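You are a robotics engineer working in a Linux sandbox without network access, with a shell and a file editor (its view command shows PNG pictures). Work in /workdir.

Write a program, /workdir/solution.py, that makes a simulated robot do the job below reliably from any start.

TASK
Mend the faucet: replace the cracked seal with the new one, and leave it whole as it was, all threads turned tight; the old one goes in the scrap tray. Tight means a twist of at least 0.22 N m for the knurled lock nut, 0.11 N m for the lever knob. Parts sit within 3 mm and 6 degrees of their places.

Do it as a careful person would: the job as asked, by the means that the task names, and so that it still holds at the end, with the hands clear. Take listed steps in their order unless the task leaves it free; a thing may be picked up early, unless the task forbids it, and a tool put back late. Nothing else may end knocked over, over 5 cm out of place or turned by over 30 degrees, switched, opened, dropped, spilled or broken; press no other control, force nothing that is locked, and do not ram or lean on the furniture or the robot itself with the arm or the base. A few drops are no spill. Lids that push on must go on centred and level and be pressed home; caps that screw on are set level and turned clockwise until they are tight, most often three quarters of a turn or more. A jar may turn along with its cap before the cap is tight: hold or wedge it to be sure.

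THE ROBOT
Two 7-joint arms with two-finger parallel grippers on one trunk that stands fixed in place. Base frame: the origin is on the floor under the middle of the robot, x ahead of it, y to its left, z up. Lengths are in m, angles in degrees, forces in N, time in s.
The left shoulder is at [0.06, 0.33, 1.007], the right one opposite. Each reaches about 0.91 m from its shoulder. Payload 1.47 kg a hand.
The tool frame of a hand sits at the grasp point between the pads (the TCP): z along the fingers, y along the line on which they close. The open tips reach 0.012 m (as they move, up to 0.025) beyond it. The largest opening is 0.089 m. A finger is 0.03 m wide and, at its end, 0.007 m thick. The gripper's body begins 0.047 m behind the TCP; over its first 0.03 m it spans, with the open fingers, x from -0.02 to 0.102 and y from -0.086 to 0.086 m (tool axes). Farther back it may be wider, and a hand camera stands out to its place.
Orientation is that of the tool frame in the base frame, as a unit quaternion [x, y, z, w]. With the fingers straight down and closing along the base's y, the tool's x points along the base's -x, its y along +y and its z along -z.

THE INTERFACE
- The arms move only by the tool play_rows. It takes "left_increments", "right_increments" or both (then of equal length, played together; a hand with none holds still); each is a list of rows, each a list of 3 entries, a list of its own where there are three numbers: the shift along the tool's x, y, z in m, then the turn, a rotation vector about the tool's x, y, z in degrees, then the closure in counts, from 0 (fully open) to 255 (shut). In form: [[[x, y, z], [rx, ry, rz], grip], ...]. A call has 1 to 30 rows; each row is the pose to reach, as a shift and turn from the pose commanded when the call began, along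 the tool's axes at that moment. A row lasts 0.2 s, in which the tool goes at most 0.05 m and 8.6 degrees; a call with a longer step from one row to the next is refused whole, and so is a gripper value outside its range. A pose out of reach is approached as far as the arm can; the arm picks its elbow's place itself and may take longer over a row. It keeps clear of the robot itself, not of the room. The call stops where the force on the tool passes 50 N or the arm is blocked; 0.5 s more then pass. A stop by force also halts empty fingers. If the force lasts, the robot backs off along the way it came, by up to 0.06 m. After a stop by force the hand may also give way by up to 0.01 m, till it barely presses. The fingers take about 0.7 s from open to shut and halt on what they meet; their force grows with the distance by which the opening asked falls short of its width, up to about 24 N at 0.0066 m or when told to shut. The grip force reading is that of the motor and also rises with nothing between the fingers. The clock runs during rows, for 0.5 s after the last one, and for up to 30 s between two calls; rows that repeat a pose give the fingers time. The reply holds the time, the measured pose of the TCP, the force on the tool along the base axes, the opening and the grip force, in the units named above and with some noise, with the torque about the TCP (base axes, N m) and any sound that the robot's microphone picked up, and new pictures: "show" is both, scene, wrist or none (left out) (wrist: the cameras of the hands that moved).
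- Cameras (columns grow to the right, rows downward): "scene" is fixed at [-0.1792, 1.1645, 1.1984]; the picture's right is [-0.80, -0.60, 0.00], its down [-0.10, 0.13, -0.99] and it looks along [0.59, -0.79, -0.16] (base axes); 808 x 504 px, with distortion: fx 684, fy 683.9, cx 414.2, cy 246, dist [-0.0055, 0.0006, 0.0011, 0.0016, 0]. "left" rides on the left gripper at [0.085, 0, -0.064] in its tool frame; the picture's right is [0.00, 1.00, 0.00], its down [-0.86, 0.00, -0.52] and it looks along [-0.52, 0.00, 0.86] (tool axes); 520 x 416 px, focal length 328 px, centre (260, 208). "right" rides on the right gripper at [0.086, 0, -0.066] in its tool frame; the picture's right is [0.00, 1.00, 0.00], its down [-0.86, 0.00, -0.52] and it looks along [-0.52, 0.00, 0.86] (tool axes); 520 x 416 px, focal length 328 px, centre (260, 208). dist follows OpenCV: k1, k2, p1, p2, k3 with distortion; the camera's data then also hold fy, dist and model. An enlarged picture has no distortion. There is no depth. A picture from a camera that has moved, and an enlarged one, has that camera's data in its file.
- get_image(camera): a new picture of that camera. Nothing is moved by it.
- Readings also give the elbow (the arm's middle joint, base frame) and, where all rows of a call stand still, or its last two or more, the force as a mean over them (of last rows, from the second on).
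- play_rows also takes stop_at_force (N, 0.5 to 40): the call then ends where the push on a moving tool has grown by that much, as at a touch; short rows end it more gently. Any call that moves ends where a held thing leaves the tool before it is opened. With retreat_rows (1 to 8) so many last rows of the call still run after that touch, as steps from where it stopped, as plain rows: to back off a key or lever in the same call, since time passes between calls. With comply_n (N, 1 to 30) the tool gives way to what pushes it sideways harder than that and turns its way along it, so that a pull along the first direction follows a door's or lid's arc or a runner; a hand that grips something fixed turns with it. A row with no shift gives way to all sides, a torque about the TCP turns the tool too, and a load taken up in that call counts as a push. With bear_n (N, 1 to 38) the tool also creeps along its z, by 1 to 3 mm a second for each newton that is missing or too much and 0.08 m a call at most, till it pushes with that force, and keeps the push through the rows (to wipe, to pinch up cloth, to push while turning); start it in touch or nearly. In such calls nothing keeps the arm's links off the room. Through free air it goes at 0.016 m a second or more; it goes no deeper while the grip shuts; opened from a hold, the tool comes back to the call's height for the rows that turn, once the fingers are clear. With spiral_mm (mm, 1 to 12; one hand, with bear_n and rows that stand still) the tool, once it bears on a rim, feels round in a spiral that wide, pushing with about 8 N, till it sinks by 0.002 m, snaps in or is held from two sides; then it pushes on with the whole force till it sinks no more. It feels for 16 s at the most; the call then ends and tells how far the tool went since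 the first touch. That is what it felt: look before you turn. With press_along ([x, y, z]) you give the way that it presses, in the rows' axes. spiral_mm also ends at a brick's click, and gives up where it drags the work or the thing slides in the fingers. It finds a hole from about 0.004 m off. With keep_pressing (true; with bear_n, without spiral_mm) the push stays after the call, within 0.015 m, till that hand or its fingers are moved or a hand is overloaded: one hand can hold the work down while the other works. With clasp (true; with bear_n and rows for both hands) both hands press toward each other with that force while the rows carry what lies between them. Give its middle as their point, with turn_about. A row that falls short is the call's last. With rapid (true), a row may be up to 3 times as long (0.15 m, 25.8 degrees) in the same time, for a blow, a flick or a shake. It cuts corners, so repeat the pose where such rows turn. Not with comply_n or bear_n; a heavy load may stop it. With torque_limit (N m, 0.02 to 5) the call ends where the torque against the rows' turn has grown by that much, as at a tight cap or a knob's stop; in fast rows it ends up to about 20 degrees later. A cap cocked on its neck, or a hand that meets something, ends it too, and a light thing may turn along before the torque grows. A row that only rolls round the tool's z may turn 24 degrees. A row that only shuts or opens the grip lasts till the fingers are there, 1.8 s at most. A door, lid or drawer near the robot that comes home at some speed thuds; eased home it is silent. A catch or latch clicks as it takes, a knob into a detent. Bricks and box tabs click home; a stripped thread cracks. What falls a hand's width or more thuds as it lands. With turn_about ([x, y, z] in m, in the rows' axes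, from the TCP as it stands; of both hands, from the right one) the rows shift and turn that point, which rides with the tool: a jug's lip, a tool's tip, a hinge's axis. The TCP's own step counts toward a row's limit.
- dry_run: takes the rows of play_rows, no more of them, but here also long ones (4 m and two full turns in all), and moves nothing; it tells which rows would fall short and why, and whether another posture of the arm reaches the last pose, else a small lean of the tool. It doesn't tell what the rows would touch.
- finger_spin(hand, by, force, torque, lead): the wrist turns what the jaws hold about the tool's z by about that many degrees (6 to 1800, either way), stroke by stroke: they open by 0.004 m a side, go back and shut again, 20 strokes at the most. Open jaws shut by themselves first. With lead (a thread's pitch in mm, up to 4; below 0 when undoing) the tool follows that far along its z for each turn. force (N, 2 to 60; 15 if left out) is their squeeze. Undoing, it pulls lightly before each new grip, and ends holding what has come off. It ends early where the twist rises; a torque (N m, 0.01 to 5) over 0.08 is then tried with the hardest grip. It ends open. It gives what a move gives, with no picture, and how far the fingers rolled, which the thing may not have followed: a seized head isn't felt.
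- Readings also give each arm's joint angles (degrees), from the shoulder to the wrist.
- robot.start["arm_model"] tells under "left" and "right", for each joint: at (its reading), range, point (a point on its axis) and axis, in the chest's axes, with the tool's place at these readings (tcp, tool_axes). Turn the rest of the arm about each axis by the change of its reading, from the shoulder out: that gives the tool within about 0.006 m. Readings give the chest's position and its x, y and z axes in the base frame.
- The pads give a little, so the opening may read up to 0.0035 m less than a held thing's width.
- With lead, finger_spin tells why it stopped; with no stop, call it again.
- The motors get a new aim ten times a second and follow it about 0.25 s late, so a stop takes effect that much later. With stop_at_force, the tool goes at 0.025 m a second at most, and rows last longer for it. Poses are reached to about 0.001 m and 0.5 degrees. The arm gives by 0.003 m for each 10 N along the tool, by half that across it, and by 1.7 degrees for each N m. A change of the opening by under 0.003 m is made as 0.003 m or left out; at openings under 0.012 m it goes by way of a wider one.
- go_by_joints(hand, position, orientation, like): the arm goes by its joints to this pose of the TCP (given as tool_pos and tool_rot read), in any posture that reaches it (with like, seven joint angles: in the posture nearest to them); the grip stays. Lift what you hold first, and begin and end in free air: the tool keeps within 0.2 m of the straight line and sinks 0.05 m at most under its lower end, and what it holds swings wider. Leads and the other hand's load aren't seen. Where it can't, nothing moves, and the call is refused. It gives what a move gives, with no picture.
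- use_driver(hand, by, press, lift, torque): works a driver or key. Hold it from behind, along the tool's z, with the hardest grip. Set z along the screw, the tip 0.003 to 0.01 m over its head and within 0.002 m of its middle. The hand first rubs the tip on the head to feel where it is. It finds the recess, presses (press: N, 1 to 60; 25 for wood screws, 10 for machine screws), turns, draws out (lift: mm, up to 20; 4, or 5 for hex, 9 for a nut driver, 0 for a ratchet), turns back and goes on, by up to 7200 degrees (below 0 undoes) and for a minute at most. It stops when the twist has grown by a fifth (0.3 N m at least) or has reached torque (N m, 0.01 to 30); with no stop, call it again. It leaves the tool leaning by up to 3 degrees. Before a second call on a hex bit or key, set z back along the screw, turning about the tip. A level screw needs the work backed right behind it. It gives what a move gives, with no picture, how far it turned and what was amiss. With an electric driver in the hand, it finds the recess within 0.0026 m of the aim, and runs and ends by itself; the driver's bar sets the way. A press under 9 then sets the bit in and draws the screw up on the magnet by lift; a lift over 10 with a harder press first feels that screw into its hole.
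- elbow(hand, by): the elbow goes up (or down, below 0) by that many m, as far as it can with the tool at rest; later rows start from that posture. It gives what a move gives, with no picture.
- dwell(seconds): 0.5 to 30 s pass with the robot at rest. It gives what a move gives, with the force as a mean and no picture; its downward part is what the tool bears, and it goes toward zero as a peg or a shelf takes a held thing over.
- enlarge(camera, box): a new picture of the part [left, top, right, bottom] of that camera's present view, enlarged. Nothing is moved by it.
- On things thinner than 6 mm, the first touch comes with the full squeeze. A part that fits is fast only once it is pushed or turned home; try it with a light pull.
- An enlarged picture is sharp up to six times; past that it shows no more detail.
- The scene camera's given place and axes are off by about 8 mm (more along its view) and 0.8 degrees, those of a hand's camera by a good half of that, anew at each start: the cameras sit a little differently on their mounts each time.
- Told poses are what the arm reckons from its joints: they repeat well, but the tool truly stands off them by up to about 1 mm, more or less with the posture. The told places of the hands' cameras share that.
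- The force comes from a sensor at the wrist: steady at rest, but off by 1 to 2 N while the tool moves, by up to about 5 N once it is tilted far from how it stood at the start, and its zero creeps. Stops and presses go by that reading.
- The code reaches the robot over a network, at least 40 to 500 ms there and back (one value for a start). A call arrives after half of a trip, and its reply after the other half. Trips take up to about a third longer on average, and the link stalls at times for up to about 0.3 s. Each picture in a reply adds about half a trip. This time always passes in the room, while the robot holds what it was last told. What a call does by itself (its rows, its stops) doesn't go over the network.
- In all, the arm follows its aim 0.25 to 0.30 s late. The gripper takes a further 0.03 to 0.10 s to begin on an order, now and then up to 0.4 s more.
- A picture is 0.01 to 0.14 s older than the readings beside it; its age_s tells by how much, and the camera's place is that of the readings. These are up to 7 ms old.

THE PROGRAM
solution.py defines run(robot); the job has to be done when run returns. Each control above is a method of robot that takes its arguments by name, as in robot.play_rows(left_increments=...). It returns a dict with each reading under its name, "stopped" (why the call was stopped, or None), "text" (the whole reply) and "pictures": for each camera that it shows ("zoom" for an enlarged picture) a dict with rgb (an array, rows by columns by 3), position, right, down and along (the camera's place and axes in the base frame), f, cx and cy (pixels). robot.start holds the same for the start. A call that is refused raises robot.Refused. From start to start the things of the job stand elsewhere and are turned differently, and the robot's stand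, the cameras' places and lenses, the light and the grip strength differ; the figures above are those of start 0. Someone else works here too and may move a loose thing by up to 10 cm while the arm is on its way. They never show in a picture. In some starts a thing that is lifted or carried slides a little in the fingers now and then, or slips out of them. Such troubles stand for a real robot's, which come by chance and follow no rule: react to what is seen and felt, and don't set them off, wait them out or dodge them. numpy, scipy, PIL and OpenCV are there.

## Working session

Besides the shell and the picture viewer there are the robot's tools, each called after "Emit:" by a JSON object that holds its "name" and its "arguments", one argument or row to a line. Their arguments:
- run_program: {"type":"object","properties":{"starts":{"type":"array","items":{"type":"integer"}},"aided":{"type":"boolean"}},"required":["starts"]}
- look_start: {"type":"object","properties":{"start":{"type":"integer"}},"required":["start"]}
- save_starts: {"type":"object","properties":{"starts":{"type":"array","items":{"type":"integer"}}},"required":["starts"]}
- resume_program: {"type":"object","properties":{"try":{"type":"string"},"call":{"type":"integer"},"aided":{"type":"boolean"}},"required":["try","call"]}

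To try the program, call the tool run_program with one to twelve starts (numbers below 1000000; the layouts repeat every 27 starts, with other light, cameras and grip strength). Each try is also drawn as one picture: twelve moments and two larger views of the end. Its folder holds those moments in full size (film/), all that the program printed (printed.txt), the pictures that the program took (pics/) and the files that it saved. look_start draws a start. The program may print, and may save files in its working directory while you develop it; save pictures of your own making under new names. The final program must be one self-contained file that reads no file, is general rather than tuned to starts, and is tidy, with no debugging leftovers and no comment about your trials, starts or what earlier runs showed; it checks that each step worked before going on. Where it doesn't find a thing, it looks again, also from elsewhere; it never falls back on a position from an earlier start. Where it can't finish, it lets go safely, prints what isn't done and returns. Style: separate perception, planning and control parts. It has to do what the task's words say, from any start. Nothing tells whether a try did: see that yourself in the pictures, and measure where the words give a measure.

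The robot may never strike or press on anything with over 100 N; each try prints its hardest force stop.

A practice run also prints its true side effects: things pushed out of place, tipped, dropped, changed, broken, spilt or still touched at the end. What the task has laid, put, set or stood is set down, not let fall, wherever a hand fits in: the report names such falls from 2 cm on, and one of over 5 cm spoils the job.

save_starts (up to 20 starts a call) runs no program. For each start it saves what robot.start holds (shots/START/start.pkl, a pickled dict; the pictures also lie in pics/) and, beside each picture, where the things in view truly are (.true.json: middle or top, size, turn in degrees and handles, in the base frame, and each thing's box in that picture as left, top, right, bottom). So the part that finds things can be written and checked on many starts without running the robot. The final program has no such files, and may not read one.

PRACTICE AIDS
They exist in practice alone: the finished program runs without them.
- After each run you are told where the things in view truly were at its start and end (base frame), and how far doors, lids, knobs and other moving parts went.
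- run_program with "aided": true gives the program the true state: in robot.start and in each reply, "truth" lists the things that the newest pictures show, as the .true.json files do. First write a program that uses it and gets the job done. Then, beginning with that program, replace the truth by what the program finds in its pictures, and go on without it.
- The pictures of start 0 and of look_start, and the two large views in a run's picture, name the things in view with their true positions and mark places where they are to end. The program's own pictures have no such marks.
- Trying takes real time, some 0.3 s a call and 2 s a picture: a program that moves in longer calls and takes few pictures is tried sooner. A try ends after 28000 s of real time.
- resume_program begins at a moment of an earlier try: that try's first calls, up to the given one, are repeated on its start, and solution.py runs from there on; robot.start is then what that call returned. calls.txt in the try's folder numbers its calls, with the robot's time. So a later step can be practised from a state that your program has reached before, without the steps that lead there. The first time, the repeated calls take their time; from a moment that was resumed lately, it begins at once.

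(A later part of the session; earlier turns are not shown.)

```bash
cd /workdir/dev; cat harness.py build.py; nproc; free -g
```

```text
# ---------------- dev harness ----------------
import pickle as _pickle, traceback as _tb, time as _time
np.set_printoptions(precision=4,suppress=True,linewidth=200,legacy='1.25')
_S={'n':0,'t':0,'seen':{},'log':[],'extra':{}}
def _fmt(x):
    if isinstance(x,Pose): return f'<{x.origin.round(4)} yaw {x.yaw:.1f} lean {x.lean:.1f}>'
    if isinstance(x,(float,np.floating)): return f'{x:.4g}'
    return str(x)
_F=open('trace.txt','w',buffering=1)
def _p(*a): print(*a,file=_F)
def _save():
    b,a=_R[0].bench,_R[0].arm
    _S['extra'][_S['n']]=_pickle.dumps(dict(step=_S['step'],side=a.side,grip=a.grip,mount=(a.camera.mount.origin,a.camera.mount.axes),wood=a.camera.wood,foot=b.foot,bare=b.table.bare,
        yaws=(b.yaw,b.lever_yaw,b.spout_yaw),peg=b.peg,tray=b.tray and (b.tray.origin,b.tray.axes),places={k.name:(v.origin,v.axes) for k,v in b.places.items()}))
    _pickle.dump(_S,open('log.pkl','wb'))
_R=[]; _steps=Repair.steps
def _st(s): _R[:]=[s]; return _steps(s)
Repair.steps=_st
def trace(*a):
    if a[0]=='=====': _S['step']=a[1]; _save()
    _p(f"[{_S['n']} {_S['t']:.0f}s]",*[_fmt(x) for x in a])
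class _Rec:
    def __init__(s,r): s._r=r; s.start=r.start; s.Refused=r.Refused; s._note('start',{},r.start)
    def _note(s,name,k,r):
        _S['t']=r.get('t',_S['t'])
        _S['log'].append((name,k,{a:({c:{x:y for x,y in p.items() if x!='rgb'} for c,p in b.items()} if a=='pictures' else b) for a,b in r.items() if a!='text' or name=='finger_spin'}))
        for t in r.get('truth') or []:
            if t['name']=='scrap tray' and 'top' in t or not any(w in t['name'] for w in ('seal','spout','glide','dome','lever','nut','tray','leaflet')): continue
            v=np.array([*t.get('centre',t.get('top')),t.get('yaw',0)/1000*(t['name'] in('swivel spout','faucet lever')),t.get('tilt',0)/1000]); o=_S['seen'].get(t['name'])
            if r.get('pictures') and (o is None or np.abs(v-o).max()>.0005):
                _S['seen'][t['name']]=v; _p(f"      TRUE {t['name']} {v[:3]} yaw {t.get('yaw')} tilt {t.get('tilt')}")
        if r.get('stopped') and 'changed by as much' not in r['stopped'] and 'touch' not in r['stopped']: _p(f"      STOP[{_S['n']}] {r['stopped'][:150]}")
        if 'heard' in r.get('text',''): _p('      SOUND',[l for l in r['text'].split('\n') if 'heard' in l])
    def __getattr__(s,name):
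        f=getattr(s._r,name)
        def call(**k):
            r=f(**k); _S['n']+=1; s._note(name,k,r); return r
        return call
_run=run
def run(robot):
    t0=_time.time()
    try: _run(_Rec(robot))
    except Exception: print(_tb.format_exc()[-700:]); _p(_tb.format_exc())
    _pickle.dump(_S,open('log.pkl','wb')); print('calls',_S['n'],'pics',sum(bool(l[2].get('pictures')) for l in _S['log']),'sim',_S['t'],'real',round(_time.time()-t0),'cpu',round(_time.process_time()))
"""build.py [final] [job file]: concatenates src/*.py into ../solution.py (with the dev harness unless 'final')."""
import sys,glob,re
final='final' in sys.argv
extra=[a for a in sys.argv[1:] if a.endswith('.py')]
txt=''.join(open(f).read() for f in sorted(glob.glob('/workdir/dev/src/*.py')))
open('/workdir/dev/main.py','w').write(txt+'\n\ndef trace(*a): pass\n')
if final:
    txt='\n'.join(l for l in txt.split('\n') if not l.lstrip().startswith('trace(')).rstrip('\n')+'\n'
else:
    txt+='\n'+''.join(open(f).read() for f in extra)+open('/workdir/dev/harness.py').read()
open('/workdir/solution.py','w').write(txt)
compile(txt,'solution.py','exec'); print('lines',txt.count('\n'))
2
               total        used        free      shared  buff/cache   available
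Mem:               3           0           3           0           0           3
Swap:              0           0           0
```

Emit:
{"name": "run_program", "arguments": {
  "starts": [0,1,2,4,5,7,8,9,10,11,12,13],
  "aided": true
}}

```text
start 0: the program ran to its end; ended at 1465 s after 726 calls; force stops 0; side effects: none; picture: runs/040_start0/film.png
truly, at the start (base frame, m): new seal middle [0.517, 0.151, 0.744], turned -81.0 degrees; swivel spout middle [0.641, 0.338, 0.868], turned -70.0 degrees; blue top seal middle [0.67, 0.26, 0.871], turned -90.0 degrees; glide ring middle [0.67, 0.26, 0.88], turned -90.0 degrees; dome cover middle [0.67, 0.26, 0.905], turned -90.0 degrees; faucet lever middle [0.67, 0.229, 0.923], turned -90.0 degrees; knurled lock nut middle [0.67, 0.26, 0.891], turned -90.0 degrees; lever knob middle [0.67, 0.26, 0.943], turned -90.0 degrees; cracked seal middle [0.67, 0.26, 0.812], turned -90.0 degrees; scrap tray top [0.692, 0.075, 0.743], turned 30.0 degrees
truly, at the end (base frame, m): new seal middle [0.669, 0.26, 0.812], turned -13.0 degrees; swivel spout middle [0.641, 0.338, 0.868], turned -70.0 degrees; blue top seal middle [0.67, 0.259, 0.871], turned -90.0 degrees; glide ring middle [0.67, 0.259, 0.88], turned -89.0 degrees; dome cover middle [0.67, 0.26, 0.905], turned -90.0 degrees; faucet lever middle [0.671, 0.229, 0.923], turned -89.0 degrees; knurled lock nut middle [0.67, 0.26, 0.891], turned 13.0 degrees; lever knob middle [0.67, 0.26, 0.943], turned -149.0 degrees; cracked seal middle [0.685, 0.072, 0.748], turned -110.0 degrees; scrap tray top [0.693, 0.075, 0.743], turned 30.0 degrees; scrap tray middle [0.693, 0.075, 0.754], turned 30.0 degrees; faucet leaflet middle [0.969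, 0.131, 0.873], turned -79.0 degrees; cabinet leg middle [0.655, -0.692, 0.787], turned -90.0 degrees; cabinet floor panel middle [0.605, -0.472, 0.749], turned -90.0 degrees
The faucet is mended.
calls 726 pics 87 sim 1464.9 real 2007 cpu 22

start 1: the program ran to its end; ended at 1438 s after 733 calls; force stops 0; side effects: none; picture: runs/040_start1/film.png
truly, at the start (base frame, m): new seal middle [0.626, -0.004, 0.744], turned 81.0 degrees; swivel spout middle [0.641, 0.238, 0.868], turned -70.0 degrees; blue top seal middle [0.67, 0.16, 0.871], turned -90.0 degrees; glide ring middle [0.67, 0.16, 0.88], turned -90.0 degrees; dome cover middle [0.67, 0.16, 0.905], turned -90.0 degrees; faucet lever middle [0.67, 0.129, 0.923], turned -90.0 degrees; knurled lock nut middle [0.67, 0.16, 0.891], turned -90.0 degrees; lever knob middle [0.67, 0.16, 0.943], turned -90.0 degrees; cracked seal middle [0.67, 0.16, 0.812], turned -90.0 degrees; scrap tray top [0.645, -0.125, 0.743], turned -90.0 degrees
truly, at the end (base frame, m): new seal middle [0.669, 0.16, 0.812], turned 150.0 degrees; swivel spout middle [0.641, 0.238, 0.868], turned -70.0 degrees; blue top seal middle [0.67, 0.159, 0.871], turned -92.0 degrees; glide ring middle [0.67, 0.159, 0.88], turned -90.0 degrees; dome cover middle [0.67, 0.16, 0.905], turned -90.0 degrees; faucet lever middle [0.67, 0.128, 0.923], turned -91.0 degrees; knurled lock nut middle [0.67, 0.16, 0.891], turned 39.0 degrees; lever knob middle [0.67, 0.16, 0.943], turned -131.0 degrees; cracked seal middle [0.637, -0.125, 0.748], turned -136.0 degrees; scrap tray top [0.645, -0.129, 0.743], turned -90.0 degrees; faucet leaflet middle [0.938, -0.012, 0.873], turned -73.0 degrees; scrap tray middle [0.645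, -0.129, 0.754], turned -90.0 degrees; cabinet floor panel middle [0.605, -0.572, 0.749], turned -90.0 degrees; leg socket middle [0.51, -0.347, 0.762], turned 0.0 degrees
The faucet is mended.
calls 733 pics 88 sim 1438.2 real 1896 cpu 23

start 2: the program ran to its end; ended at 1484 s after 785 calls; force stops 0; side effects: none; picture: runs/040_start2/film.png
truly, at the start (base frame, m): new seal middle [0.627, 0.015, 0.744], turned -108.0 degrees; swivel spout middle [0.568, 0.198, 0.868], turned -25.0 degrees; blue top seal middle [0.643, 0.163, 0.871], turned -45.0 degrees; glide ring middle [0.643, 0.163, 0.88], turned -45.0 degrees; dome cover middle [0.643, 0.163, 0.905], turned -45.0 degrees; faucet lever middle [0.666, 0.14, 0.923], turned -45.0 degrees; knurled lock nut middle [0.643, 0.163, 0.891], turned -45.0 degrees; lever knob middle [0.643, 0.163, 0.943], turned -45.0 degrees; cracked seal middle [0.643, 0.163, 0.812], turned -45.0 degrees; scrap tray top [0.827, -0.057, 0.743], turned -45.0 degrees
truly, at the end (base frame, m): new seal middle [0.643, 0.163, 0.812], turned -8.0 degrees; swivel spout middle [0.568, 0.197, 0.868], turned -25.0 degrees; blue top seal middle [0.644, 0.162, 0.871], turned -42.0 degrees; glide ring middle [0.644, 0.162, 0.88], turned -45.0 degrees; dome cover middle [0.643, 0.162, 0.905], turned -46.0 degrees; faucet lever middle [0.665, 0.14, 0.923], turned -47.0 degrees; knurled lock nut middle [0.643, 0.163, 0.891], turned 76.0 degrees; lever knob middle [0.643, 0.163, 0.943], turned -105.0 degrees; cracked seal middle [0.82, -0.056, 0.748], turned -97.0 degrees; scrap tray top [0.827, -0.057, 0.743], turned -45.0 degrees; faucet leaflet middle [0.91, 0.271, 0.873], turned -54.0 degrees; scrap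 tray middle [0.827, -0.057, 0.754], turned -45.0 degrees
The faucet is mended.
calls 785 pics 104 sim 1483.5 real 1990 cpu 26

start 4: the program ran to its end; ended at 1555 s after 720 calls; force stops 0; side effects: none; picture: runs/040_start4/film.png
truly, at the start (base frame, m): new seal middle [0.733, -0.009, 0.744], turned 0.0 degrees; swivel spout middle [0.641, 0.288, 0.868], turned -70.0 degrees; blue top seal middle [0.67, 0.21, 0.871], turned -90.0 degrees; glide ring middle [0.67, 0.21, 0.88], turned -90.0 degrees; dome cover middle [0.67, 0.21, 0.905], turned -90.0 degrees; faucet lever middle [0.67, 0.179, 0.923], turned -90.0 degrees; knurled lock nut middle [0.67, 0.21, 0.891], turned -90.0 degrees; lever knob middle [0.67, 0.21, 0.943], turned -90.0 degrees; cracked seal middle [0.67, 0.21, 0.812], turned -90.0 degrees; scrap tray top [0.557, 0.014, 0.743], turned -149.0 degrees
truly, at the end (base frame, m): new seal middle [0.67, 0.21, 0.812], turned 39.0 degrees; swivel spout middle [0.64, 0.288, 0.868], turned -70.0 degrees; blue top seal middle [0.67, 0.21, 0.871], turned -92.0 degrees; glide ring middle [0.67, 0.209, 0.88], turned -85.0 degrees; dome cover middle [0.67, 0.209, 0.905], turned -121.0 degrees; faucet lever middle [0.67, 0.178, 0.923], turned -90.0 degrees; knurled lock nut middle [0.67, 0.21, 0.891], turned 18.0 degrees; lever knob middle [0.67, 0.21, 0.943], turned -149.0 degrees; cracked seal middle [0.549, 0.008, 0.748], turned -103.0 degrees; scrap tray top [0.557, 0.014, 0.743], turned -149.0 degrees; scrap tray middle [0.557, 0.014, 0.754], turned -149.0 degrees; faucet leaflet middle [0.925, 0.05, 0.873], turned -104.0 degrees; cabinet floor panel middle [0.605, -0.522, 0.749], turned -90.0 degrees; cabinet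 leg middle [0.655, -0.742, 0.787], turned -90.0 degrees
The faucet is mended.
calls 720 pics 89 sim 1555.1 real 2083 cpu 23

start 5: the program ran to its end; ended at 1457 s after 722 calls; force stops 0; side effects: none; picture: runs/040_start5/film.png
truly, at the start (base frame, m): new seal middle [0.489, 0.139, 0.744], turned -39.0 degrees; swivel spout middle [0.641, 0.188, 0.868], turned -70.0 degrees; blue top seal middle [0.67, 0.11, 0.871], turned -90.0 degrees; glide ring middle [0.67, 0.11, 0.88], turned -90.0 degrees; dome cover middle [0.67, 0.11, 0.905], turned -90.0 degrees; faucet lever middle [0.67, 0.079, 0.923], turned -90.0 degrees; knurled lock nut middle [0.67, 0.11, 0.891], turned -90.0 degrees; lever knob middle [0.67, 0.11, 0.943], turned -90.0 degrees; cracked seal middle [0.67, 0.11, 0.812], turned -90.0 degrees; scrap tray top [0.645, -0.175, 0.743], turned -90.0 degrees; leg socket middle [0.51, -0.315, 0.762], turned 0.0 degrees
truly, at the end (base frame, m): swivel spout middle [0.643, 0.188, 0.868], turned -71.0 degrees; glide ring middle [0.67, 0.109, 0.88], turned -76.0 degrees; dome cover middle [0.67, 0.11, 0.905], turned -89.0 degrees; faucet lever middle [0.671, 0.078, 0.923], turned -89.0 degrees; knurled lock nut middle [0.67, 0.11, 0.891], turned 35.0 degrees; lever knob middle [0.67, 0.11, 0.943], turned 28.0 degrees; cracked seal middle [0.638, -0.175, 0.748], turned -133.0 degrees; scrap tray top [0.645, -0.175, 0.743], turned -90.0 degrees; scrap tray middle [0.645, -0.175, 0.754], turned -90.0 degrees; faucet leaflet middle [0.923, -0.162, 0.873], turned -76.0 degrees; leg socket middle [0.51, -0.397, 0.762], turned 0.0 degrees; cabinet floor panel middle [0.605, -0.622, 0.749], turned -90.0 degrees; leg socket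 middle [0.612, -0.397, 0.762], turned 0.0 degrees
The faucet is mended.
calls 722 pics 86 sim 1456.7 real 1887 cpu 22

start 7: the program ran to its end; ended at 1553 s after 789 calls; force stops 0; side effects: none; picture: runs/040_start7/film.png
truly, at the start (base frame, m): new seal middle [0.607, 0.193, 0.744], turned -171.0 degrees; swivel spout middle [0.641, 0.138, 0.868], turned -70.0 degrees; blue top seal middle [0.67, 0.06, 0.871], turned -90.0 degrees; glide ring middle [0.67, 0.06, 0.88], turned -90.0 degrees; dome cover middle [0.67, 0.06, 0.905], turned -90.0 degrees; faucet lever middle [0.67, 0.029, 0.923], turned -90.0 degrees; knurled lock nut middle [0.67, 0.06, 0.891], turned -90.0 degrees; lever knob middle [0.67, 0.06, 0.943], turned -90.0 degrees; cracked seal middle [0.67, 0.06, 0.812], turned -90.0 degrees; scrap tray top [0.645, -0.225, 0.743], turned -90.0 degrees
truly, at the end (base frame, m): new seal middle [0.67, 0.059, 0.812], turned -106.0 degrees; swivel spout middle [0.643, 0.139, 0.868], turned -71.0 degrees; blue top seal middle [0.669, 0.06, 0.871], turned -92.0 degrees; glide ring middle [0.67, 0.059, 0.88], turned -91.0 degrees; dome cover middle [0.67, 0.059, 0.905], turned -89.0 degrees; faucet lever middle [0.671, 0.029, 0.923], turned -90.0 degrees; knurled lock nut middle [0.67, 0.06, 0.891], turned 32.0 degrees; lever knob middle [0.67, 0.06, 0.943], turned -147.0 degrees; cracked seal middle [0.639, -0.218, 0.748], turned -153.0 degrees; scrap tray top [0.645, -0.225, 0.743], turned -90.0 degrees; scrap tray middle [0.645, -0.225, 0.754], turned -90.0 degrees; faucet leaflet middle [0.951, -0.165, 0.873], turned -88.0 degrees; leg socket middle [0.51, -0.447, 0.762], turned 0.0 degrees; cabinet floor panel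 middle [0.605, -0.672, 0.749], turned -90.0 degrees; leg socket middle [0.51, -0.365, 0.762], turned 0.0 degrees; leg socket middle [0.612, -0.447, 0.762], turned 0.0 degrees
The faucet is mended.
calls 789 pics 96 sim 1553.1 real 2233 cpu 25

start 8: the program ran to its end; ended at 912 s after 541 calls; force stops 0; side effects: none; picture: runs/040_start8/film.png
truly, at the start (base frame, m): new seal middle [0.71, -0.048, 0.744], turned -90.0 degrees; swivel spout middle [0.641, 0.238, 0.868], turned -70.0 degrees; blue top seal middle [0.67, 0.16, 0.871], turned -90.0 degrees; glide ring middle [0.67, 0.16, 0.88], turned -90.0 degrees; dome cover middle [0.67, 0.16, 0.905], turned -90.0 degrees; faucet lever middle [0.67, 0.129, 0.923], turned -90.0 degrees; knurled lock nut middle [0.67, 0.16, 0.891], turned -90.0 degrees; lever knob middle [0.67, 0.16, 0.943], turned -90.0 degrees; cracked seal middle [0.67, 0.16, 0.812], turned -90.0 degrees; scrap tray top [0.594, -0.009, 0.743], turned 15.0 degrees
truly, at the end (base frame, m): new seal middle [0.605, 0.308, 0.744], turned -38.0 degrees; swivel spout middle [0.736, 0.389, 0.802], turned -70.0 degrees; blue top seal middle [0.765, 0.31, 0.807], turned -89.0 degrees; glide ring middle [0.502, 0.359, 0.744], turned -36.0 degrees; dome cover middle [0.518, 0.248, 0.747], turned -115.0 degrees; faucet lever middle [0.709, 0.412, 0.751], turned 8.0 degrees; knurled lock nut middle [0.582, 0.439, 0.746], turned 61.0 degrees; lever knob middle [0.518, 0.151, 0.75], turned 173.0 degrees; cracked seal middle [0.589, -0.012, 0.748], turned -110.0 degrees; scrap tray top [0.594, -0.009, 0.743], turned 15.0 degrees; leg socket middle [0.51, -0.347, 0.762], turned 0.0 degrees; leg socket middle [0.51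, -0.265, 0.762], turned 0.0 degrees; leg socket middle [0.612, -0.347, 0.762], turned 0.0 degrees; leg socket middle [0.612, -0.265, 0.762], turned 0.0 degrees; toe kick clip middle [0.722, -0.346, 0.75], turned -82.0 degrees; toe kick clip middle [0.722, -0.269, 0.75], turned -102.0 degrees
Stopped: the hand cannot get at the new seal. Not done: fit the new seal; put back the spout and its top seal; put back the glide ring; put back the knurled lock nut; put back the dome cover; put back the faucet lever; put back the lever knob.
calls 541 pics 63 sim 911.9 real 1078 cpu 18

start 9: the program ran to its end; ended at 1509 s after 725 calls; force stops 0; side effects: none; picture: runs/040_start9/film.png
truly, at the start (base frame, m): new seal middle [0.569, 0.147, 0.744], turned 104.0 degrees; swivel spout middle [0.641, 0.338, 0.868], turned -70.0 degrees; blue top seal middle [0.67, 0.26, 0.871], turned -90.0 degrees; glide ring middle [0.67, 0.26, 0.88], turned -90.0 degrees; dome cover middle [0.67, 0.26, 0.905], turned -90.0 degrees; faucet lever middle [0.67, 0.229, 0.923], turned -90.0 degrees; knurled lock nut middle [0.67, 0.26, 0.891], turned -90.0 degrees; lever knob middle [0.67, 0.26, 0.943], turned -90.0 degrees; cracked seal middle [0.67, 0.26, 0.812], turned -90.0 degrees; scrap tray top [0.645, -0.025, 0.743], turned -90.0 degrees; leg socket middle [0.51, -0.165, 0.762], turned 0.0 degrees; leg socket middle [0.51, -0.247, 0.762], turned 0.0 degrees; leg socket middle [0.612, -0.165, 0.762], turned 0.0 degrees
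truly, at the end (base frame, m): new seal middle [0.67, 0.26, 0.812], turned 139.0 degrees; swivel spout middle [0.642, 0.338, 0.868], turned -70.0 degrees; blue top seal middle [0.67, 0.259, 0.871], turned -91.0 degrees; glide ring middle [0.67, 0.259, 0.88], turned -91.0 degrees; dome cover middle [0.67, 0.26, 0.905], turned -90.0 degrees; faucet lever middle [0.671, 0.228, 0.923], turned -89.0 degrees; knurled lock nut middle [0.67, 0.26, 0.891], turned 11.0 degrees; lever knob middle [0.67, 0.26, 0.943], turned -145.0 degrees; cracked seal middle [0.637, -0.026, 0.748], turned -132.0 degrees; scrap tray top [0.645, -0.025, 0.743], turned -90.0 degrees; faucet leaflet middle [0.913, 0.093, 0.873], turned -80.0 degrees; scrap tray middle [0.645, -0.025, 0.754], turned -90.0 degrees; cabinet leg middle [0.655, -0.692, 0.787], turned -90.0 degrees; cabinet floor panel middle [0.605, -0.472, 0.749], turned -90.0 degrees
The faucet is mended.
calls 725 pics 84 sim 1509.0 real 2111 cpu 21

start 10: the program ran to its end; ended at 894 s after 453 calls; force stops 0; side effects: none; picture: runs/040_start10/film.png
truly, at the start (base frame, m): new seal middle [0.485, 0.031, 0.744], turned 54.0 degrees; swivel spout middle [0.641, 0.188, 0.868], turned -70.0 degrees; blue top seal middle [0.67, 0.11, 0.871], turned -90.0 degrees; glide ring middle [0.67, 0.11, 0.88], turned -90.0 degrees; dome cover middle [0.67, 0.11, 0.905], turned -90.0 degrees; faucet lever middle [0.67, 0.079, 0.923], turned -90.0 degrees; knurled lock nut middle [0.67, 0.11, 0.891], turned -90.0 degrees; lever knob middle [0.67, 0.11, 0.943], turned -90.0 degrees; cracked seal middle [0.67, 0.11, 0.812], turned -90.0 degrees; scrap tray top [0.691, -0.057, 0.743], turned -16.0 degrees
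truly, at the end (base frame, m): new seal middle [0.669, 0.11, 0.812], turned 120.0 degrees; swivel spout middle [0.751, 0.343, 0.801], turned -80.0 degrees; blue top seal middle [0.765, 0.26, 0.807], turned -101.0 degrees; glide ring middle [0.534, 0.357, 0.744], turned -65.0 degrees; dome cover middle [0.679, 0.357, 0.747], turned -68.0 degrees; faucet lever middle [0.568, -0.1, 0.751], turned -56.0 degrees; knurled lock nut middle [0.502, 0.245, 0.746], turned -13.0 degrees; lever knob middle [0.518, 0.149, 0.75], turned -4.0 degrees; cracked seal middle [0.686, -0.052, 0.748], turned -157.0 degrees; scrap tray top [0.691, -0.057, 0.743], turned -16.0 degrees; scrap tray middle [0.691, -0.057, 0.754], turned -16.0 degrees; leg socket middle [0.51, -0.397, 0.762], turned 0.0 degrees; cabinet floor panel middle [0.605, -0.622, 0.749], turned -90.0 degrees; faucet leaflet middle [0.992, -0.169, 0.873], turned -97.0 degrees; leg socket middle [0.612, -0.315, 0.762], turned 0.0 degrees
Stopped: the new seal is not where it was hung. Not done: fit the new seal; put back the spout and its top seal; put back the glide ring; put back the knurled lock nut; put back the dome cover; put back the faucet lever; put back the lever knob.
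calls 453 pics 51 sim 894.0 real 1127 cpu 13

start 11: the program ran to its end; ended at 905 s after 472 calls; force stops 0; side effects: fc body is still touched; picture: runs/040_start11/film.png
truly, at the start (base frame, m): new seal middle [0.654, 0.322, 0.744], turned -169.0 degrees; swivel spout middle [0.641, 0.288, 0.868], turned -70.0 degrees; blue top seal middle [0.67, 0.21, 0.871], turned -90.0 degrees; glide ring middle [0.67, 0.21, 0.88], turned -90.0 degrees; dome cover middle [0.67, 0.21, 0.905], turned -90.0 degrees; faucet lever middle [0.67, 0.179, 0.923], turned -90.0 degrees; knurled lock nut middle [0.67, 0.21, 0.891], turned -90.0 degrees; lever knob middle [0.67, 0.21, 0.943], turned -90.0 degrees; cracked seal middle [0.67, 0.21, 0.812], turned -90.0 degrees; scrap tray top [0.581, 0.002, 0.743], turned -148.0 degrees
truly, at the end (base frame, m): new seal middle [0.669, 0.21, 0.812], turned 147.0 degrees; swivel spout middle [0.739, 0.44, 0.802], turned -72.0 degrees; blue top seal middle [0.765, 0.36, 0.807], turned -93.0 degrees; glide ring middle [0.486, 0.106, 0.744], turned -75.0 degrees; dome cover middle [0.503, 0.283, 0.747], turned -117.0 degrees; faucet lever middle [0.71, 0.465, 0.751], turned 12.0 degrees; knurled lock nut middle [0.519, 0.442, 0.746], turned 22.0 degrees; lever knob middle [0.519, 0.186, 0.75], turned 173.0 degrees; cracked seal middle [0.572, -0.001, 0.748], turned -114.0 degrees; scrap tray top [0.581, 0.001, 0.743], turned -148.0 degrees; scrap tray middle [0.581, 0.001, 0.754], turned -148.0 degrees; faucet leaflet middle [0.933, -0.022, 0.873], turned -74.0 degrees; cabinet floor panel middle [0.605, -0.522, 0.749], turned -90.0 degrees; leg socket middle [0.612, -0.215, 0.762], turned 0.0 degrees
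Stopped: the new seal is not where it was hung. Not done: fit the new seal; put back the spout and its top seal; put back the glide ring; put back the knurled lock nut; put back the dome cover; put back the faucet lever; put back the lever knob.
calls 472 pics 54 sim 905.3 real 1155 cpu 14

start 12: the program ran to its end; ended at 1452 s after 747 calls; force stops 0; side effects: none; picture: runs/040_start12/film.png
truly, at the start (base frame, m): new seal middle [0.728, -0.046, 0.744], turned 178.0 degrees; swivel spout middle [0.641, 0.188, 0.868], turned -70.0 degrees; blue top seal middle [0.67, 0.11, 0.871], turned -90.0 degrees; glide ring middle [0.67, 0.11, 0.88], turned -90.0 degrees; dome cover middle [0.67, 0.11, 0.905], turned -90.0 degrees; faucet lever middle [0.67, 0.079, 0.923], turned -90.0 degrees; knurled lock nut middle [0.67, 0.11, 0.891], turned -90.0 degrees; lever knob middle [0.67, 0.11, 0.943], turned -90.0 degrees; cracked seal middle [0.67, 0.11, 0.812], turned -90.0 degrees; scrap tray top [0.573, -0.082, 0.743], turned 80.0 degrees
truly, at the end (base frame, m): swivel spout middle [0.643, 0.188, 0.868], turned -71.0 degrees; glide ring middle [0.67, 0.109, 0.88], turned -74.0 degrees; dome cover middle [0.67, 0.11, 0.905], turned -109.0 degrees; faucet lever middle [0.67, 0.079, 0.923], turned -90.0 degrees; knurled lock nut middle [0.67, 0.11, 0.891], turned 42.0 degrees; lever knob middle [0.67, 0.11, 0.943], turned -146.0 degrees; cracked seal middle [0.564, -0.083, 0.748], turned -121.0 degrees; scrap tray top [0.573, -0.083, 0.743], turned 80.0 degrees; scrap tray middle [0.573, -0.083, 0.754], turned 80.0 degrees; leg socket middle [0.51, -0.397, 0.762], turned 0.0 degrees; cabinet floor panel middle [0.605, -0.622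, 0.749], turned -90.0 degrees; leg socket middle [0.612, -0.397, 0.762], turned 0.0 degrees
The faucet is mended.
calls 747 pics 91 sim 1452.1 real 1902 cpu 24

start 13: the program ran to its end; ended at 1001 s after 645 calls; force stops 0; side effects: fc spout is still touched; picture: runs/040_start13/film.png
truly, at the start (base frame, m): new seal middle [0.579, 0.13, 0.744], turned 75.0 degrees; swivel spout middle [0.568, 0.269, 0.868], turned -25.0 degrees; blue top seal middle [0.644, 0.233, 0.871], turned -45.0 degrees; glide ring middle [0.644, 0.233, 0.88], turned -45.0 degrees; dome cover middle [0.644, 0.233, 0.905], turned -45.0 degrees; faucet lever middle [0.666, 0.211, 0.923], turned -45.0 degrees; knurled lock nut middle [0.644, 0.233, 0.891], turned -45.0 degrees; lever knob middle [0.644, 0.233, 0.943], turned -45.0 degrees; cracked seal middle [0.644, 0.233, 0.812], turned -45.0 degrees; scrap tray top [0.827, 0.014, 0.743], turned -45.0 degrees
truly, at the end (base frame, m): new seal middle [0.644, 0.233, 0.813], turned 115.0 degrees; swivel spout middle [0.566, 0.267, 0.866], turned -23.0 degrees; blue top seal middle [0.643, 0.231, 0.884], turned -44.0 degrees; glide ring middle [0.523, 0.497, 0.744], turned -14.0 degrees; dome cover middle [0.476, 0.161, 0.747], turned -58.0 degrees; faucet lever middle [0.664, 0.035, 0.751], turned -27.0 degrees; knurled lock nut middle [0.7, 0.481, 0.746], turned 73.0 degrees; lever knob middle [0.716, 0.369, 0.75], turned -121.0 degrees; cracked seal middle [0.823, 0.02, 0.748], turned -139.0 degrees; scrap tray top [0.828, 0.014, 0.743], turned -45.0 degrees; scrap tray middle [0.828, 0.014, 0.754], turned -45.0 degrees; faucet leaflet middle [1.022, 0.279, 0.873], turned -55.0 degrees
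Stopped: the spout does not go down to its seat. Not done: put back the spout and its top seal; put back the glide ring; put back the knurled lock nut; put back the dome cover; put back the faucet lever; put back the lever knob.
calls 645 pics 82 sim 1001.3 real 1478 cpu 23
```

```bash
cd /workdir
ls runs | tail -14; grep -n "=====" runs/040_start8/trace.txt | head -20; awk '/===== fit the new seal/{f=1} f' runs/040_start8/trace.txt | cut -c1-220
```

```text
039_start3
039_start6
040_start0
040_start1
040_start10
040_start11
040_start12
040_start13
040_start2
040_start4
040_start5
040_start7
040_start8
040_start9
29:[38 71s] ===== take off the lever knob
66:[158 280s] ===== take off the faucet lever
79:[184 321s] ===== take off the dome cover
91:[210 360s] ===== take off the knurled lock nut
121:[321 560s] ===== take off the glide ring
135:[349 603s] ===== set the spout and its top seal on the peg
159:[387 667s] ===== put the cracked seal in the scrap tray
176:[422 730s] ===== fit the new seal
[422 730s] ===== fit the new seal
[427 738s] at [0.6622 0.1525 0.9941] [39.3 30.1 -0.1] [ 66.   28.1 -51.3  94.8  -5.5  51.2  63.6]
[431 743s] post [ 0.4576 -0.0573  0.    ] 0.5097
[441 761s] at [ 0.7065 -0.0462  0.8248] [-30.1   7.9  -0.4] [ 37.5  66.9 -20.2  40.1  20.5  67.3  -6.4]
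[442 761s] lying new seal <[ 0.7093 -0.0492  0.7398] yaw 0.0 lean 0.0> 0.656 True [-0.3761 -0.0872 -1.1576]
[446 768s] table touch 0.06643
[448 771s] grip new seal 0.0384 [ 0.7 -0.5  1.8]
      TRUE new seal [ 0.71  -0.049  0.744] yaw -91.0 tilt 0
[449 771s] held new seal [-0.0006 -0.0003  0.0269] change [1.1803 0.266  0.7228] [0. 0. 0.] 0.6009 world <[ 0.7105 -0.0494  0.7406] yaw -30.6 lean 0.0>
[456 786s] at [0.6129 0.3257 0.8421] [59.7  8.6  0.2] [ 41.7  28.5 -42.7 111.1  16.1  44.4  51.8]
      TRUE new seal [0.614 0.328 0.82 ] yaw -1.0 tilt 1
[457 786s] park new seal <[0.614  0.3274 0.7398] yaw 59.7 lean 0.0> 0.06847
[459 791s] down [ 0.1156 -0.0503 -1.3332]
      TRUE new seal [0.614 0.327 0.744] yaw -1.0 tilt 0
[463 795s] lying new seal <[0.6142 0.3265 0.7398] yaw 59.8 lean 0.0> 0.7005 True [-0.4046 -0.1007 -1.1415]
[467 803s] at [0.6138 0.3267 0.823 ] [-0.2 -0.1 -0.2] [ 21.9  28.1 -24.  106.9  15.1  48.2 -10. ]
[468 803s] lying new seal <[0.6139 0.3265 0.7398] yaw 59.8 lean 0.0> 0.6947 True [-0.3965 -0.0814 -1.1727]
[471 808s] table touch 0.3606
[473 811s] grip new seal 0.0363 [-0.2 -0.2  2.1]
      TRUE new seal [0.615 0.326 0.744] yaw -1.0 tilt 0
[474 811s] held new seal [ 0.0024 -0.0004  0.0239] change [2.5358 0.3668 1.0381] [ 0.  -0.3 -0. ] 0.5429 world <[0.6164 0.3267 0.7412] yaw -0.5 lean 0.3>
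      TRUE new seal [0.615 0.326 0.795] yaw 0.0 tilt 0
[476 813s] held new seal [ 0.0024 -0.0003  0.0239] change [2.4954 0.2947 1.0742] [ 0.  -0.2 -0. ] 0.676 world <[0.6161 0.3265 0.7916] yaw -0.5 lean 0.2>
      STOP[477] stopped in row 7 (left hand): the held thing left the tool; the commanded pose is now the measured one
      SOUND ['heard: thud']
[482 824s] at [0.6708 0.1598 0.9837] [39.3  0.2  0.3] [ 31.5  36.2 -25.2  66.7  14.5  80.2  47.5]
      TRUE new seal [0.605 0.308 0.744] yaw -38.0 tilt 180
[483 824s] held new seal [-0.0001  0.      0.025 ] change [-0. -0.  0.] [-0. -0. -0.] 0 world <[0.6707 0.1599 0.9587] yaw 39.3 lean 0.3>
[491 837s] at [0.6144 0.3271 0.8401] [-0.2  0.2  0. ] [ 22.3  26.4 -24.6 106.4  14.   50.   -9.3]
[492 837s] park new seal <[0.614  0.3274 0.7398] yaw -0.3 lean 0.0> 0
[497 849s] at [ 0.4863 -0.1204  0.8397] [-16.3   0.1  -0.2] [52.4 36.4 -7.5 87.6  5.5 56.  26.9]
[498 849s] park new seal <[ 0.486  -0.1206  0.7398] yaw -16.6 lean 0.0> 0.068
[501 855s] down [ 0.2834 -0.4333 -0.8394]
[504 858s] lying new seal <[ 0.4863 -0.121   0.7398] yaw -16.6 lean 0.0> 0 False [ 0.0188 -0.0101  0.0136]
[509 868s] at [ 0.4837 -0.0857  0.9715] [-91.5  31.    0.4] [ 31.8  11.8   6.2 109.3  34.   44.6 -75.5]
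[510 868s] lying new seal <[ 0.6258 -0.2772  0.7398] yaw 0.0 lean 0.0> 0.3447 True [-0.4021 -0.1048 -1.0457]
[518 882s] at [ 0.6245 -0.2765  0.8285] [-32.3  35.   -0. ] [ 58.5  67.6 -20.3  51.2  10.8  29.7  15.9]
[519 882s] lying new seal <[ 0.6081 -0.2649  0.7398] yaw 0.0 lean 0.0> 0.1626 True [-0.4225 -0.1078 -0.7255]
[523 889s] at [ 0.6061 -0.2478  0.9721] [-62.1  30.8  -0. ] [ 48.   49.7  -6.4  54.4  18.4  47.6 -26. ]
[524 889s] lying new seal <[ 0.4991 -0.3501  0.7398] yaw 0.0 lean 0.0> 0.383 True [-0.4296 -0.1084 -0.9621]
[532 901s] at [ 0.4996 -0.3513  0.827 ] [-57.   25.1  -0. ] [60.6 67.4 -8.1 44.4  9.8 43.5 -3.5]
[533 901s] lying new seal <[ 0.5117 -0.3379  0.7398] yaw 0.0 lean 0.0> 0.103 True [-0.4276 -0.1075 -0.7009]
[540 912s] at [ 0.4851 -0.3182  0.9715] [-72.1  31.2   0.1] [ 56.6  42.9  -2.6  66.1  15.5  41.9 -25.8]
[541 912s] lying new seal <[ 0.6309 -0.3474  0.7398] yaw 0.0 lean 0.0> 0.4482 True [-0.4456 -0.0939 -0.8019]
```

```bash
cd /workdir/dev; cat src/d_planning.py
```

```text
# =============================================================================
# Planning
# =============================================================================

class Chain:
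    """Kinematics of one arm, for many poses at once."""

    def __init__(self, model, chest):
        self.rest = np.array(model["at"], float)
        self.limits = np.array(model["range"], float)
        self.points = chest.to_world(model["point"])
        self.directions = unit(model["axis"]) @ chest.axes.T
        self.tcp = chest.to_world(model["tcp"])
        self.axes = chest.axes @ Rotation.from_matrix(np.array(model["tool_axes"]).T).as_matrix()
        self.shoulder = self.points[0]
        self.sense = np.sign(self.directions[0, 2])

    def forward(self, joints):
        rotation, shift = np.tile(np.eye(3), (len(joints), 1, 1)), np.zeros((len(joints), 3))
        points, directions = [], []
        for i in range(7):
            point, direction = rotation @ self.points[i] + shift, rotation @ self.directions[i]
            step = Rotation.from_rotvec(direction * (joints[:, [i]] - self.rest[i]), degrees=True).as_matrix()
            rotation, shift = step @ rotation, np.einsum("nij,nj->ni", step, shift - point) + point
            points.append(point)
            directions.append(direction)
        return rotation @ self.tcp + shift, rotation @ self.axes, np.stack(points, 1), np.stack(directions, 1)

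    def outward(self, point):
        """Azimuth of a point as seen from the shoulder."""
        return azimuth(point - self.shoulder)

    def unwound(self, pose):
        """The pose's angles, with the yaw counted the way the wrist can turn to it."""
        angles, outward = tool_angles(pose.axes), self.outward(pose.origin)
        angles[0] = outward + wrap(angles[0] - outward)
        return angles

    def line(self, begin, end, shares):
        """Poses on the straight way from one pose to another."""
        first, last = self.unwound(begin), self.unwound(end)
        return [Pose(begin.origin + share * (end.origin - begin.origin), tool_axes(*(first + share * (last - first))))
                for share in shares]

    def solve(self, poses):
        """Elbow-up joint angles for each pose, and how many degrees each keeps from trouble (below 0: no use)."""
        origins, axes = np.array([p.origin for p in poses]), np.array([p.axes for p in poses])
        joints = np.array([[self.sense * self.outward(p.origin), 30, 0, 80, 0, 70,
                            self.sense * (self.outward(p.origin) - self.unwound(p)[0])] for p in poses])
        weights = np.array([1, 1, 0.02, 1, 1, 1, 1])
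        for _ in range(40):
            tcp, now, points, directions = self.forward(joints)
            error = np.c_[origins - tcp, 0.3 * Rotation.from_matrix(axes @ now.transpose(0, 2, 1)).as_rotvec()]
            jacobian = np.concatenate([np.cross(directions, tcp[:, None] - points), 0.3 * directions], 2)
            jacobian = jacobian.transpose(0, 2, 1) * weights
            pull = np.linalg.solve(jacobian @ jacobian.transpose(0, 2, 1) + 2e-4 * np.eye(6), error[..., None])
            step = np.degrees(np.einsum("nji,nj->ni", jacobian, pull[..., 0])) * weights
            joints += step * np.minimum(1, 20 / (np.abs(step).max(1, keepdims=True) + 1e-9))
        margin = np.minimum(joints - self.limits[:, 0], self.limits[:, 1] - joints).min(1) - 15
        margin = np.min([margin, joints[:, 5] - 20, joints[:, 3] - 29], axis=0)
        return joints, np.where(np.linalg.norm(error, axis=1) < 5e-4, margin, -99.0)


@dataclass
class Bench:
    """What is known of the work place. `foot` is the point of the table under the faucet's post."""
    foot: np.ndarray
    table: TableMap
    yaw: float = 0.0
    lever_yaw: float = 0.0
    spout_yaw: float = 0.0
    peg: np.ndarray = None
    tray: Pose = None
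    places: dict = field(default_factory=dict)

    def on_post(self, height, yaw=0.0):
        return upright(self.foot + UP * height, yaw)

    def seat(self, part):
        return self.on_post(part.seat, {LEVER: self.lever_yaw, SPOUT: self.spout_yaw}.get(part, 0.0))

    def blocks(self, skip=None):
        """What the hand has to keep off: rows of x, y, yaw, half length, half width, rounding and top."""
        faucet = upright(self.foot, self.yaw)
        boxes = [(faucet, 0, 0, 0.075, 0.055, 0, SLAB_TOP), (faucet, 0, 0, 0, 0, 0.019, POST_TOP),
                 (faucet, 0.052, 0, 0.017, 0.078, 0, 0.036), (faucet, -0.052, 0, 0.017, 0.078, 0, 0.036)]
        if self.peg is not None:
            peg = upright(self.peg, self.yaw)
            boxes += [(peg, 0, 0, 0.035, 0.035, 0, PEG_FOOT), (peg, 0, 0, 0, 0, 0.018, PEG_TOP)]
        if self.tray is not None and skip != "tray":
            boxes.append((self.tray, 0, 0, 0.053, 0.053, 0.003, TRAY_RIM))
        for part, pose in self.places.items():
            if part is not skip:
                boxes.append((pose, 0, 0, 0, 0, part.shape.radius, part.shape.height))
                if part is LEVER:
                    boxes.append((pose, 0.05, 0, 0.033, 0.009, 0, 0.023))
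                if part is SPOUT:
                    boxes += [(pose, d, 0, 0.01, 0, 0.012, tube_point(d)[2] + 0.015) for d in np.arange(0.04, 0.19, 0.028)]
        return np.array([[*pose.to_world([x, y, 0])[:2], pose.yaw, length, width, rounding, pose.origin[2] + top]
                         for pose, x, y, length, width, rounding, top in boxes])


def clearance(balls, blocks):
    """For each set of balls (x, y, z, radius), the least distance from the blocks."""
    offset = balls[..., None, :2] - blocks[:, :2]
    along = heading(blocks[:, 2])
    local = np.stack([(offset * along[:, :2]).sum(-1), offset[..., 1] * along[:, 0] - offset[..., 0] * along[:, 1]], -1)
    beside = np.linalg.norm(np.maximum(np.abs(local) - blocks[:, 3:5], 0), axis=-1) - blocks[:, 5]
    above = balls[..., None, 2] - blocks[:, 6]
    distance = np.hypot(np.maximum(beside, 0), np.maximum(above, 0)) + np.minimum(np.maximum(beside, above), 0)
    return (distance - balls[..., None, 3]).min((-1, -2))


def finger_balls(opening):
    tip = tip_reach(opening)
    return np.array([(x, side * (opening / 2 + out), tip - back, radius) for side in (-1, 1) for x in (-0.011, 0, 0.011)
                     for back, out, radius in ((0.004, 0.004, 0.004), (0.012, 0.005, 0.005), (0.024, 0.007, 0.007),
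                                               (0.038, 0.008, 0.009), (0.054, 0.013, 0.011))])


def body_balls(opening):
    balls = [(0, side * (0.052 + opening / 4), -0.066, 0.013) for side in (-1, 1)]
    balls += [(0, y, -0.067, 0.02) for y in (-0.035, 0, 0.035)]
    balls += [(x, y, -0.071, 0.02) for x in (0.05, 0.084) for y in (-0.012, 0.012)]
    balls += [(-0.005, y, -0.11, 0.042) for y in (-0.02, 0.02)]
    return np.array(balls + [(0, 0, z, 0.052) for z in (-0.16, -0.2, -0.25)])


def part_balls(part):
    """Balls around a part, in its own frame."""
    balls = [(0, 0, part.shape.height / 2, part.shape.radius + 0.002)]
    if part is LEVER:
        balls += [(x, 0, 0.012, 0.014) for x in (0.035, 0.055, 0.073)]
    if part is SPOUT:
        balls += [(*tube_point(d), 0.014) for d in np.arange(0.04, 0.18, 0.025)] + [(0.18, 0, 0.08, 0.022)]
    return np.array(balls)


def placed(balls, poses):
    return np.array([np.c_[pose.to_world(balls[:, :3]), balls[:, 3]] for pose in poses])


def grip_pose(part, origin, yaw, tilt=0.0, lift=None):
    """The tool pose in which the pads hold a level part from its sides, their lowest corner `lift` over its underside."""
    axes, slope = tool_axes(yaw, tilt), np.tan(np.radians(max(tilt, 1e-3)))
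    behind = np.clip(0.002 * (1 / slope - slope), -0.012, PAD_HALF_WIDTH)
    corner = origin + UP * (part.grab if lift is None else lift) - behind * heading(yaw)
    return Pose(corner - axes @ [-PAD_HALF_WIDTH, 0, tip_reach(part.width)], axes)


SPOUT_HELD = tool_pose(tube_point(0.070), 180, 26).inverse()
STEEP = 65


@dataclass
class Hold:
    """A part in the jaws: its pose in the tool frame, and how the picture showed it when it was taken."""
    part: Part
    pose: Pose
    width: float
    seen: Fit = None

    def tool_at(self, pose):
        return pose * self.pose.inverse()


class Planner:
    """Chooses poses and ways for one arm."""

    def __init__(self, chain, camera, bench):
        self.chain, self.camera, self.bench = chain, camera, bench

    def gaps(self, poses, opening, skip=None, hold=None):
        """How far the hand, and what it holds, stays from the things on the bench in each pose."""
        blocks, body = self.bench.blocks(skip), placed(body_balls(opening), poses)
        gaps = np.min([clearance(placed(finger_balls(opening), poses), blocks), clearance(body, blocks) - 0.004,
                       (body[..., 2] - body[..., 3]).min(1) - self.bench.foot[2]], axis=0)
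        if hold is not None:
            gaps = np.minimum(gaps, clearance(placed(part_balls(hold.part), [p * hold.pose for p in poses]), blocks))
        return gaps

    def choose(self, poses, costs, gaps=None, rises=(0.0, 0.08), wanted=0.02):
        """The index of the best pose that the arm reaches, also when raised by each of the rises; or None."""
        costs = np.array(costs, float) + [abs(wrap(p.yaw - self.chain.outward(p.origin))) / 150 for p in poses]
        if gaps is not None:
            costs += np.where(gaps > 0.001, 4 * np.maximum(0, 1 - gaps / wanted) ** 2, np.inf)
        order = [i for i in np.argsort(costs) if np.isfinite(costs[i])]
        for first in range(0, len(order), 80):
            batch = order[first:first + 80]
            joints, margins = self.chain.solve([poses[i].shifted(UP * rise) for i in batch for rise in rises])
            margins = margins.reshape(len(batch), -1).min(1)
            folded = joints[:, 1].reshape(len(batch), -1).min(1) < 4
            total = np.where(margins > 0, costs[batch] + np.maximum(0, 1 - margins / 12) + 0.7 * folded, np.inf)
            if np.isfinite(total.min()):
                return batch[total.argmin()]
        return None

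    def _overhang(self, poses):
        """1 where the camera, low over the table, would hang over something that is not known to be bare."""
        return np.array([self.bench.table.room_at(p.to_world([0.1, 0, -0.05])) == 0 for p in poses], float)

    def _yaws(self, point, step=15):
        return self.chain.outward(point) + np.arange(-135, 136, step)

    def viewpoint(self, point, distance):
        """A pose from which the camera looks down on the point from about that far."""
        options = [(self.camera.tool_for(point, distance + more, yaw, tilt), abs(tilt - 31) / 10 + more * 15)
                   for yaw in self._yaws(point, 30) for tilt in (15, 31, 45, 60) for more in (0, 0.04, 0.08, 0.14)]
        poses, costs = zip(*options)
        best = self.choose(poses, costs, self.gaps(poses, FULL_OPENING) - 0.015, rises=(0.0,))
        return None if best is None else poses[best]

    def grasp(self, part, pose, opening):
        """The tool pose in which to take a lying part, upright if the arm reaches that; or None."""
        yaws = [pose.yaw, pose.yaw + 180] if part is LEVER else self._yaws(pose.origin)
        options = [(grip_pose(part, pose.origin, yaw, tilt), (2 + tilt / 8) * (tilt > 0) + 0.6 * (yaw == pose.yaw + 180))
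                   for yaw in yaws for tilt in (0, 8, 16, 25, 35, 45)]
        poses, costs = zip(*options)
        best = self.choose(poses, costs + 0.5 * self._overhang(poses), self.gaps(poses, opening, part), wanted=0.012)
        return None if best is None else poses[best]

    def parking(self, hold, keep_off=()):
        """A level pose on a bare place of the table for the held part, from where it can be taken upright."""
        bench, part = self.bench, hold.part
        spots = bench.table.points[::4, ::4].reshape(-1, 3)
        reach = np.linalg.norm((spots - self.chain.shoulder)[:, :2], axis=1)
        spots = spots[(bench.table.room_at(spots) > part.shape.radius + 0.012) & (reach > 0.42) & (reach < 0.66)]
        balls = part_balls(part)
        turns = range(-105, 106, 15) if part is LEVER else (-60, -30, 0, 30, 60)
        around = clearance(placed(balls[:1], [Pose(spot) for spot in spots]) * [1, 1, 0, 1], bench.blocks(part))
        costs = 3 * np.maximum(0, 1 - around / 0.05) + 3 * np.maximum(0, 1 - bench.table.room_at(spots) / 0.07) \
            + 6 * np.linalg.norm(spots - bench.foot, axis=1) + [sum(span(s, p) < 0.05 for p in keep_off) * 9 for s in spots]
        poses, tools, totals = [], [], []
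        for i in np.argsort(costs)[:60]:
            for angle in turns:
                tool = tool_pose(spots[i], self.chain.outward(spots[i]) + angle, tool_angles(hold.pose.axes.T)[1])
                pose = upright(spots[i], (tool * hold.pose).yaw)
                if np.all(bench.table.room_at(pose.to_world(balls[:, :3])) > balls[:, 3] + 0.008):
                    poses.append(pose)
                    tools.append(hold.tool_at(pose))
                    totals.append(costs[i])
        if not poses:
            return None
        gaps = np.minimum(self.gaps(tools, part.width + 0.02, part),
                          clearance(placed(balls, poses) * [1, 1, 0, 1], bench.blocks(part)) - 0.01)
        best = self.choose(tools, totals + 0.5 * self._overhang(tools), gaps, wanted=0.025)
        return None if best is None else poses[best]

    def peg_pose(self):
        """How the spout is to sit on its peg: in the arm's reach, and out of the way."""
        bench = self.bench
        poses = [upright(bench.peg + UP * PEG_FOOT, bench.spout_yaw + angle) for angle in range(-90, 91, 10)]
        tools = [pose * SPOUT_HELD.inverse() for pose in poses]
        tubes = placed(part_balls(SPOUT)[2:], poses)
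        loose = np.array([[*pose.origin[:2], 0, 0, 0, 0.09, 9] for pose in bench.places.values()
                          if span(pose.origin, bench.foot) > 0.03] + [[*bench.foot[:2], 0, 0, 0, 0.1, 9]])
        costs = [abs(wrap(pose.yaw - bench.spout_yaw)) / 45 for pose in poses] + 60 * np.maximum(0, -clearance(tubes, loose))
        gaps = np.minimum(self.gaps(tools, 0.04, SPOUT), clearance(tubes, bench.blocks(SPOUT)))
        best = self.choose(tools, costs, gaps, rises=(0.0, 0.2))
        return None if best is None else poses[best]

    def steep_yaw(self):
        """The side from which the steeply tilted hand gets at the seal's seat."""
        seat = self.bench.seat(OLD_SEAL).origin
        yaws = self._yaws(seat, 10)
        poses = [grip_pose(OLD_SEAL, seat, yaw, STEEP) for yaw in yaws]
        costs = [abs(abs(yaw - self.chain.outward(seat)) - 60) / 20 - 0.3 * np.sign(self.chain.outward(seat) - yaw)
                 * self.chain.sense for yaw in yaws]
        gaps = clearance(placed(body_balls(0.06)[-5:], poses), self.bench.blocks(OLD_SEAL))
        best = self.choose(poses, costs, gaps, rises=(0.0, 0.08, 0.17))
        return None if best is None else yaws[best]

    def over_tray(self, held):
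        """The tool pose in which the held seal lies on the middle of the tray's floor."""
        middle = self.bench.tray.origin + UP * (TRAY_FLOOR + 0.006)
        options = [(Pose(middle - tool_axes(yaw, tilt) @ held, tool_axes(yaw, tilt)), abs(tilt - 25) / 15)
                   for yaw in self._yaws(middle, 10) for tilt in (5, 15, 25, 33, 40, 46)]
        poses, costs = zip(*options)
        best = self.choose(poses, costs + 0.5 * self._overhang(poses), self.gaps(poses, 0.056, "tray"))
        return None if best is None else poses[best]

    def route(self, begin, end, opening, hold=None):
        """Poses by way of which the hand goes up, across and down, as low as the things on the bench allow."""
        low = max(begin.origin[2], end.origin[2], self.bench.foot[2] + 0.09)
        best, widest = None, -np.inf
        for pull in (0.0, 0.06, 0.12):
            for z in np.arange(low, max(low, self.bench.foot[2] + 0.31) + 0.001, 0.015):
                corners = [Pose(at_height(pose.origin - pull * heading(self.chain.outward(pose.origin)), z), pose.axes)
                           for pose in (begin, end)]
                way = self.chain.line(*corners, np.linspace(0, 1, 19))
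                ramps = [self.chain.line(pose, corner, (0.35, 0.7)) for pose, corner in zip((begin, end), corners)]
                gap = self.gaps(way + (sum(ramps, []) if pull else []), opening, hold and hold.part, hold).min()
                if gap > widest + 0.003 and self.chain.solve(way[::3])[1].min() > -3:
                    best, widest = corners, gap
                    if gap > 0.015:
                        return [*best, end]
            if widest > 0.004:
                break
        return None if best is None or widest < -0.002 else [*best, end]
```

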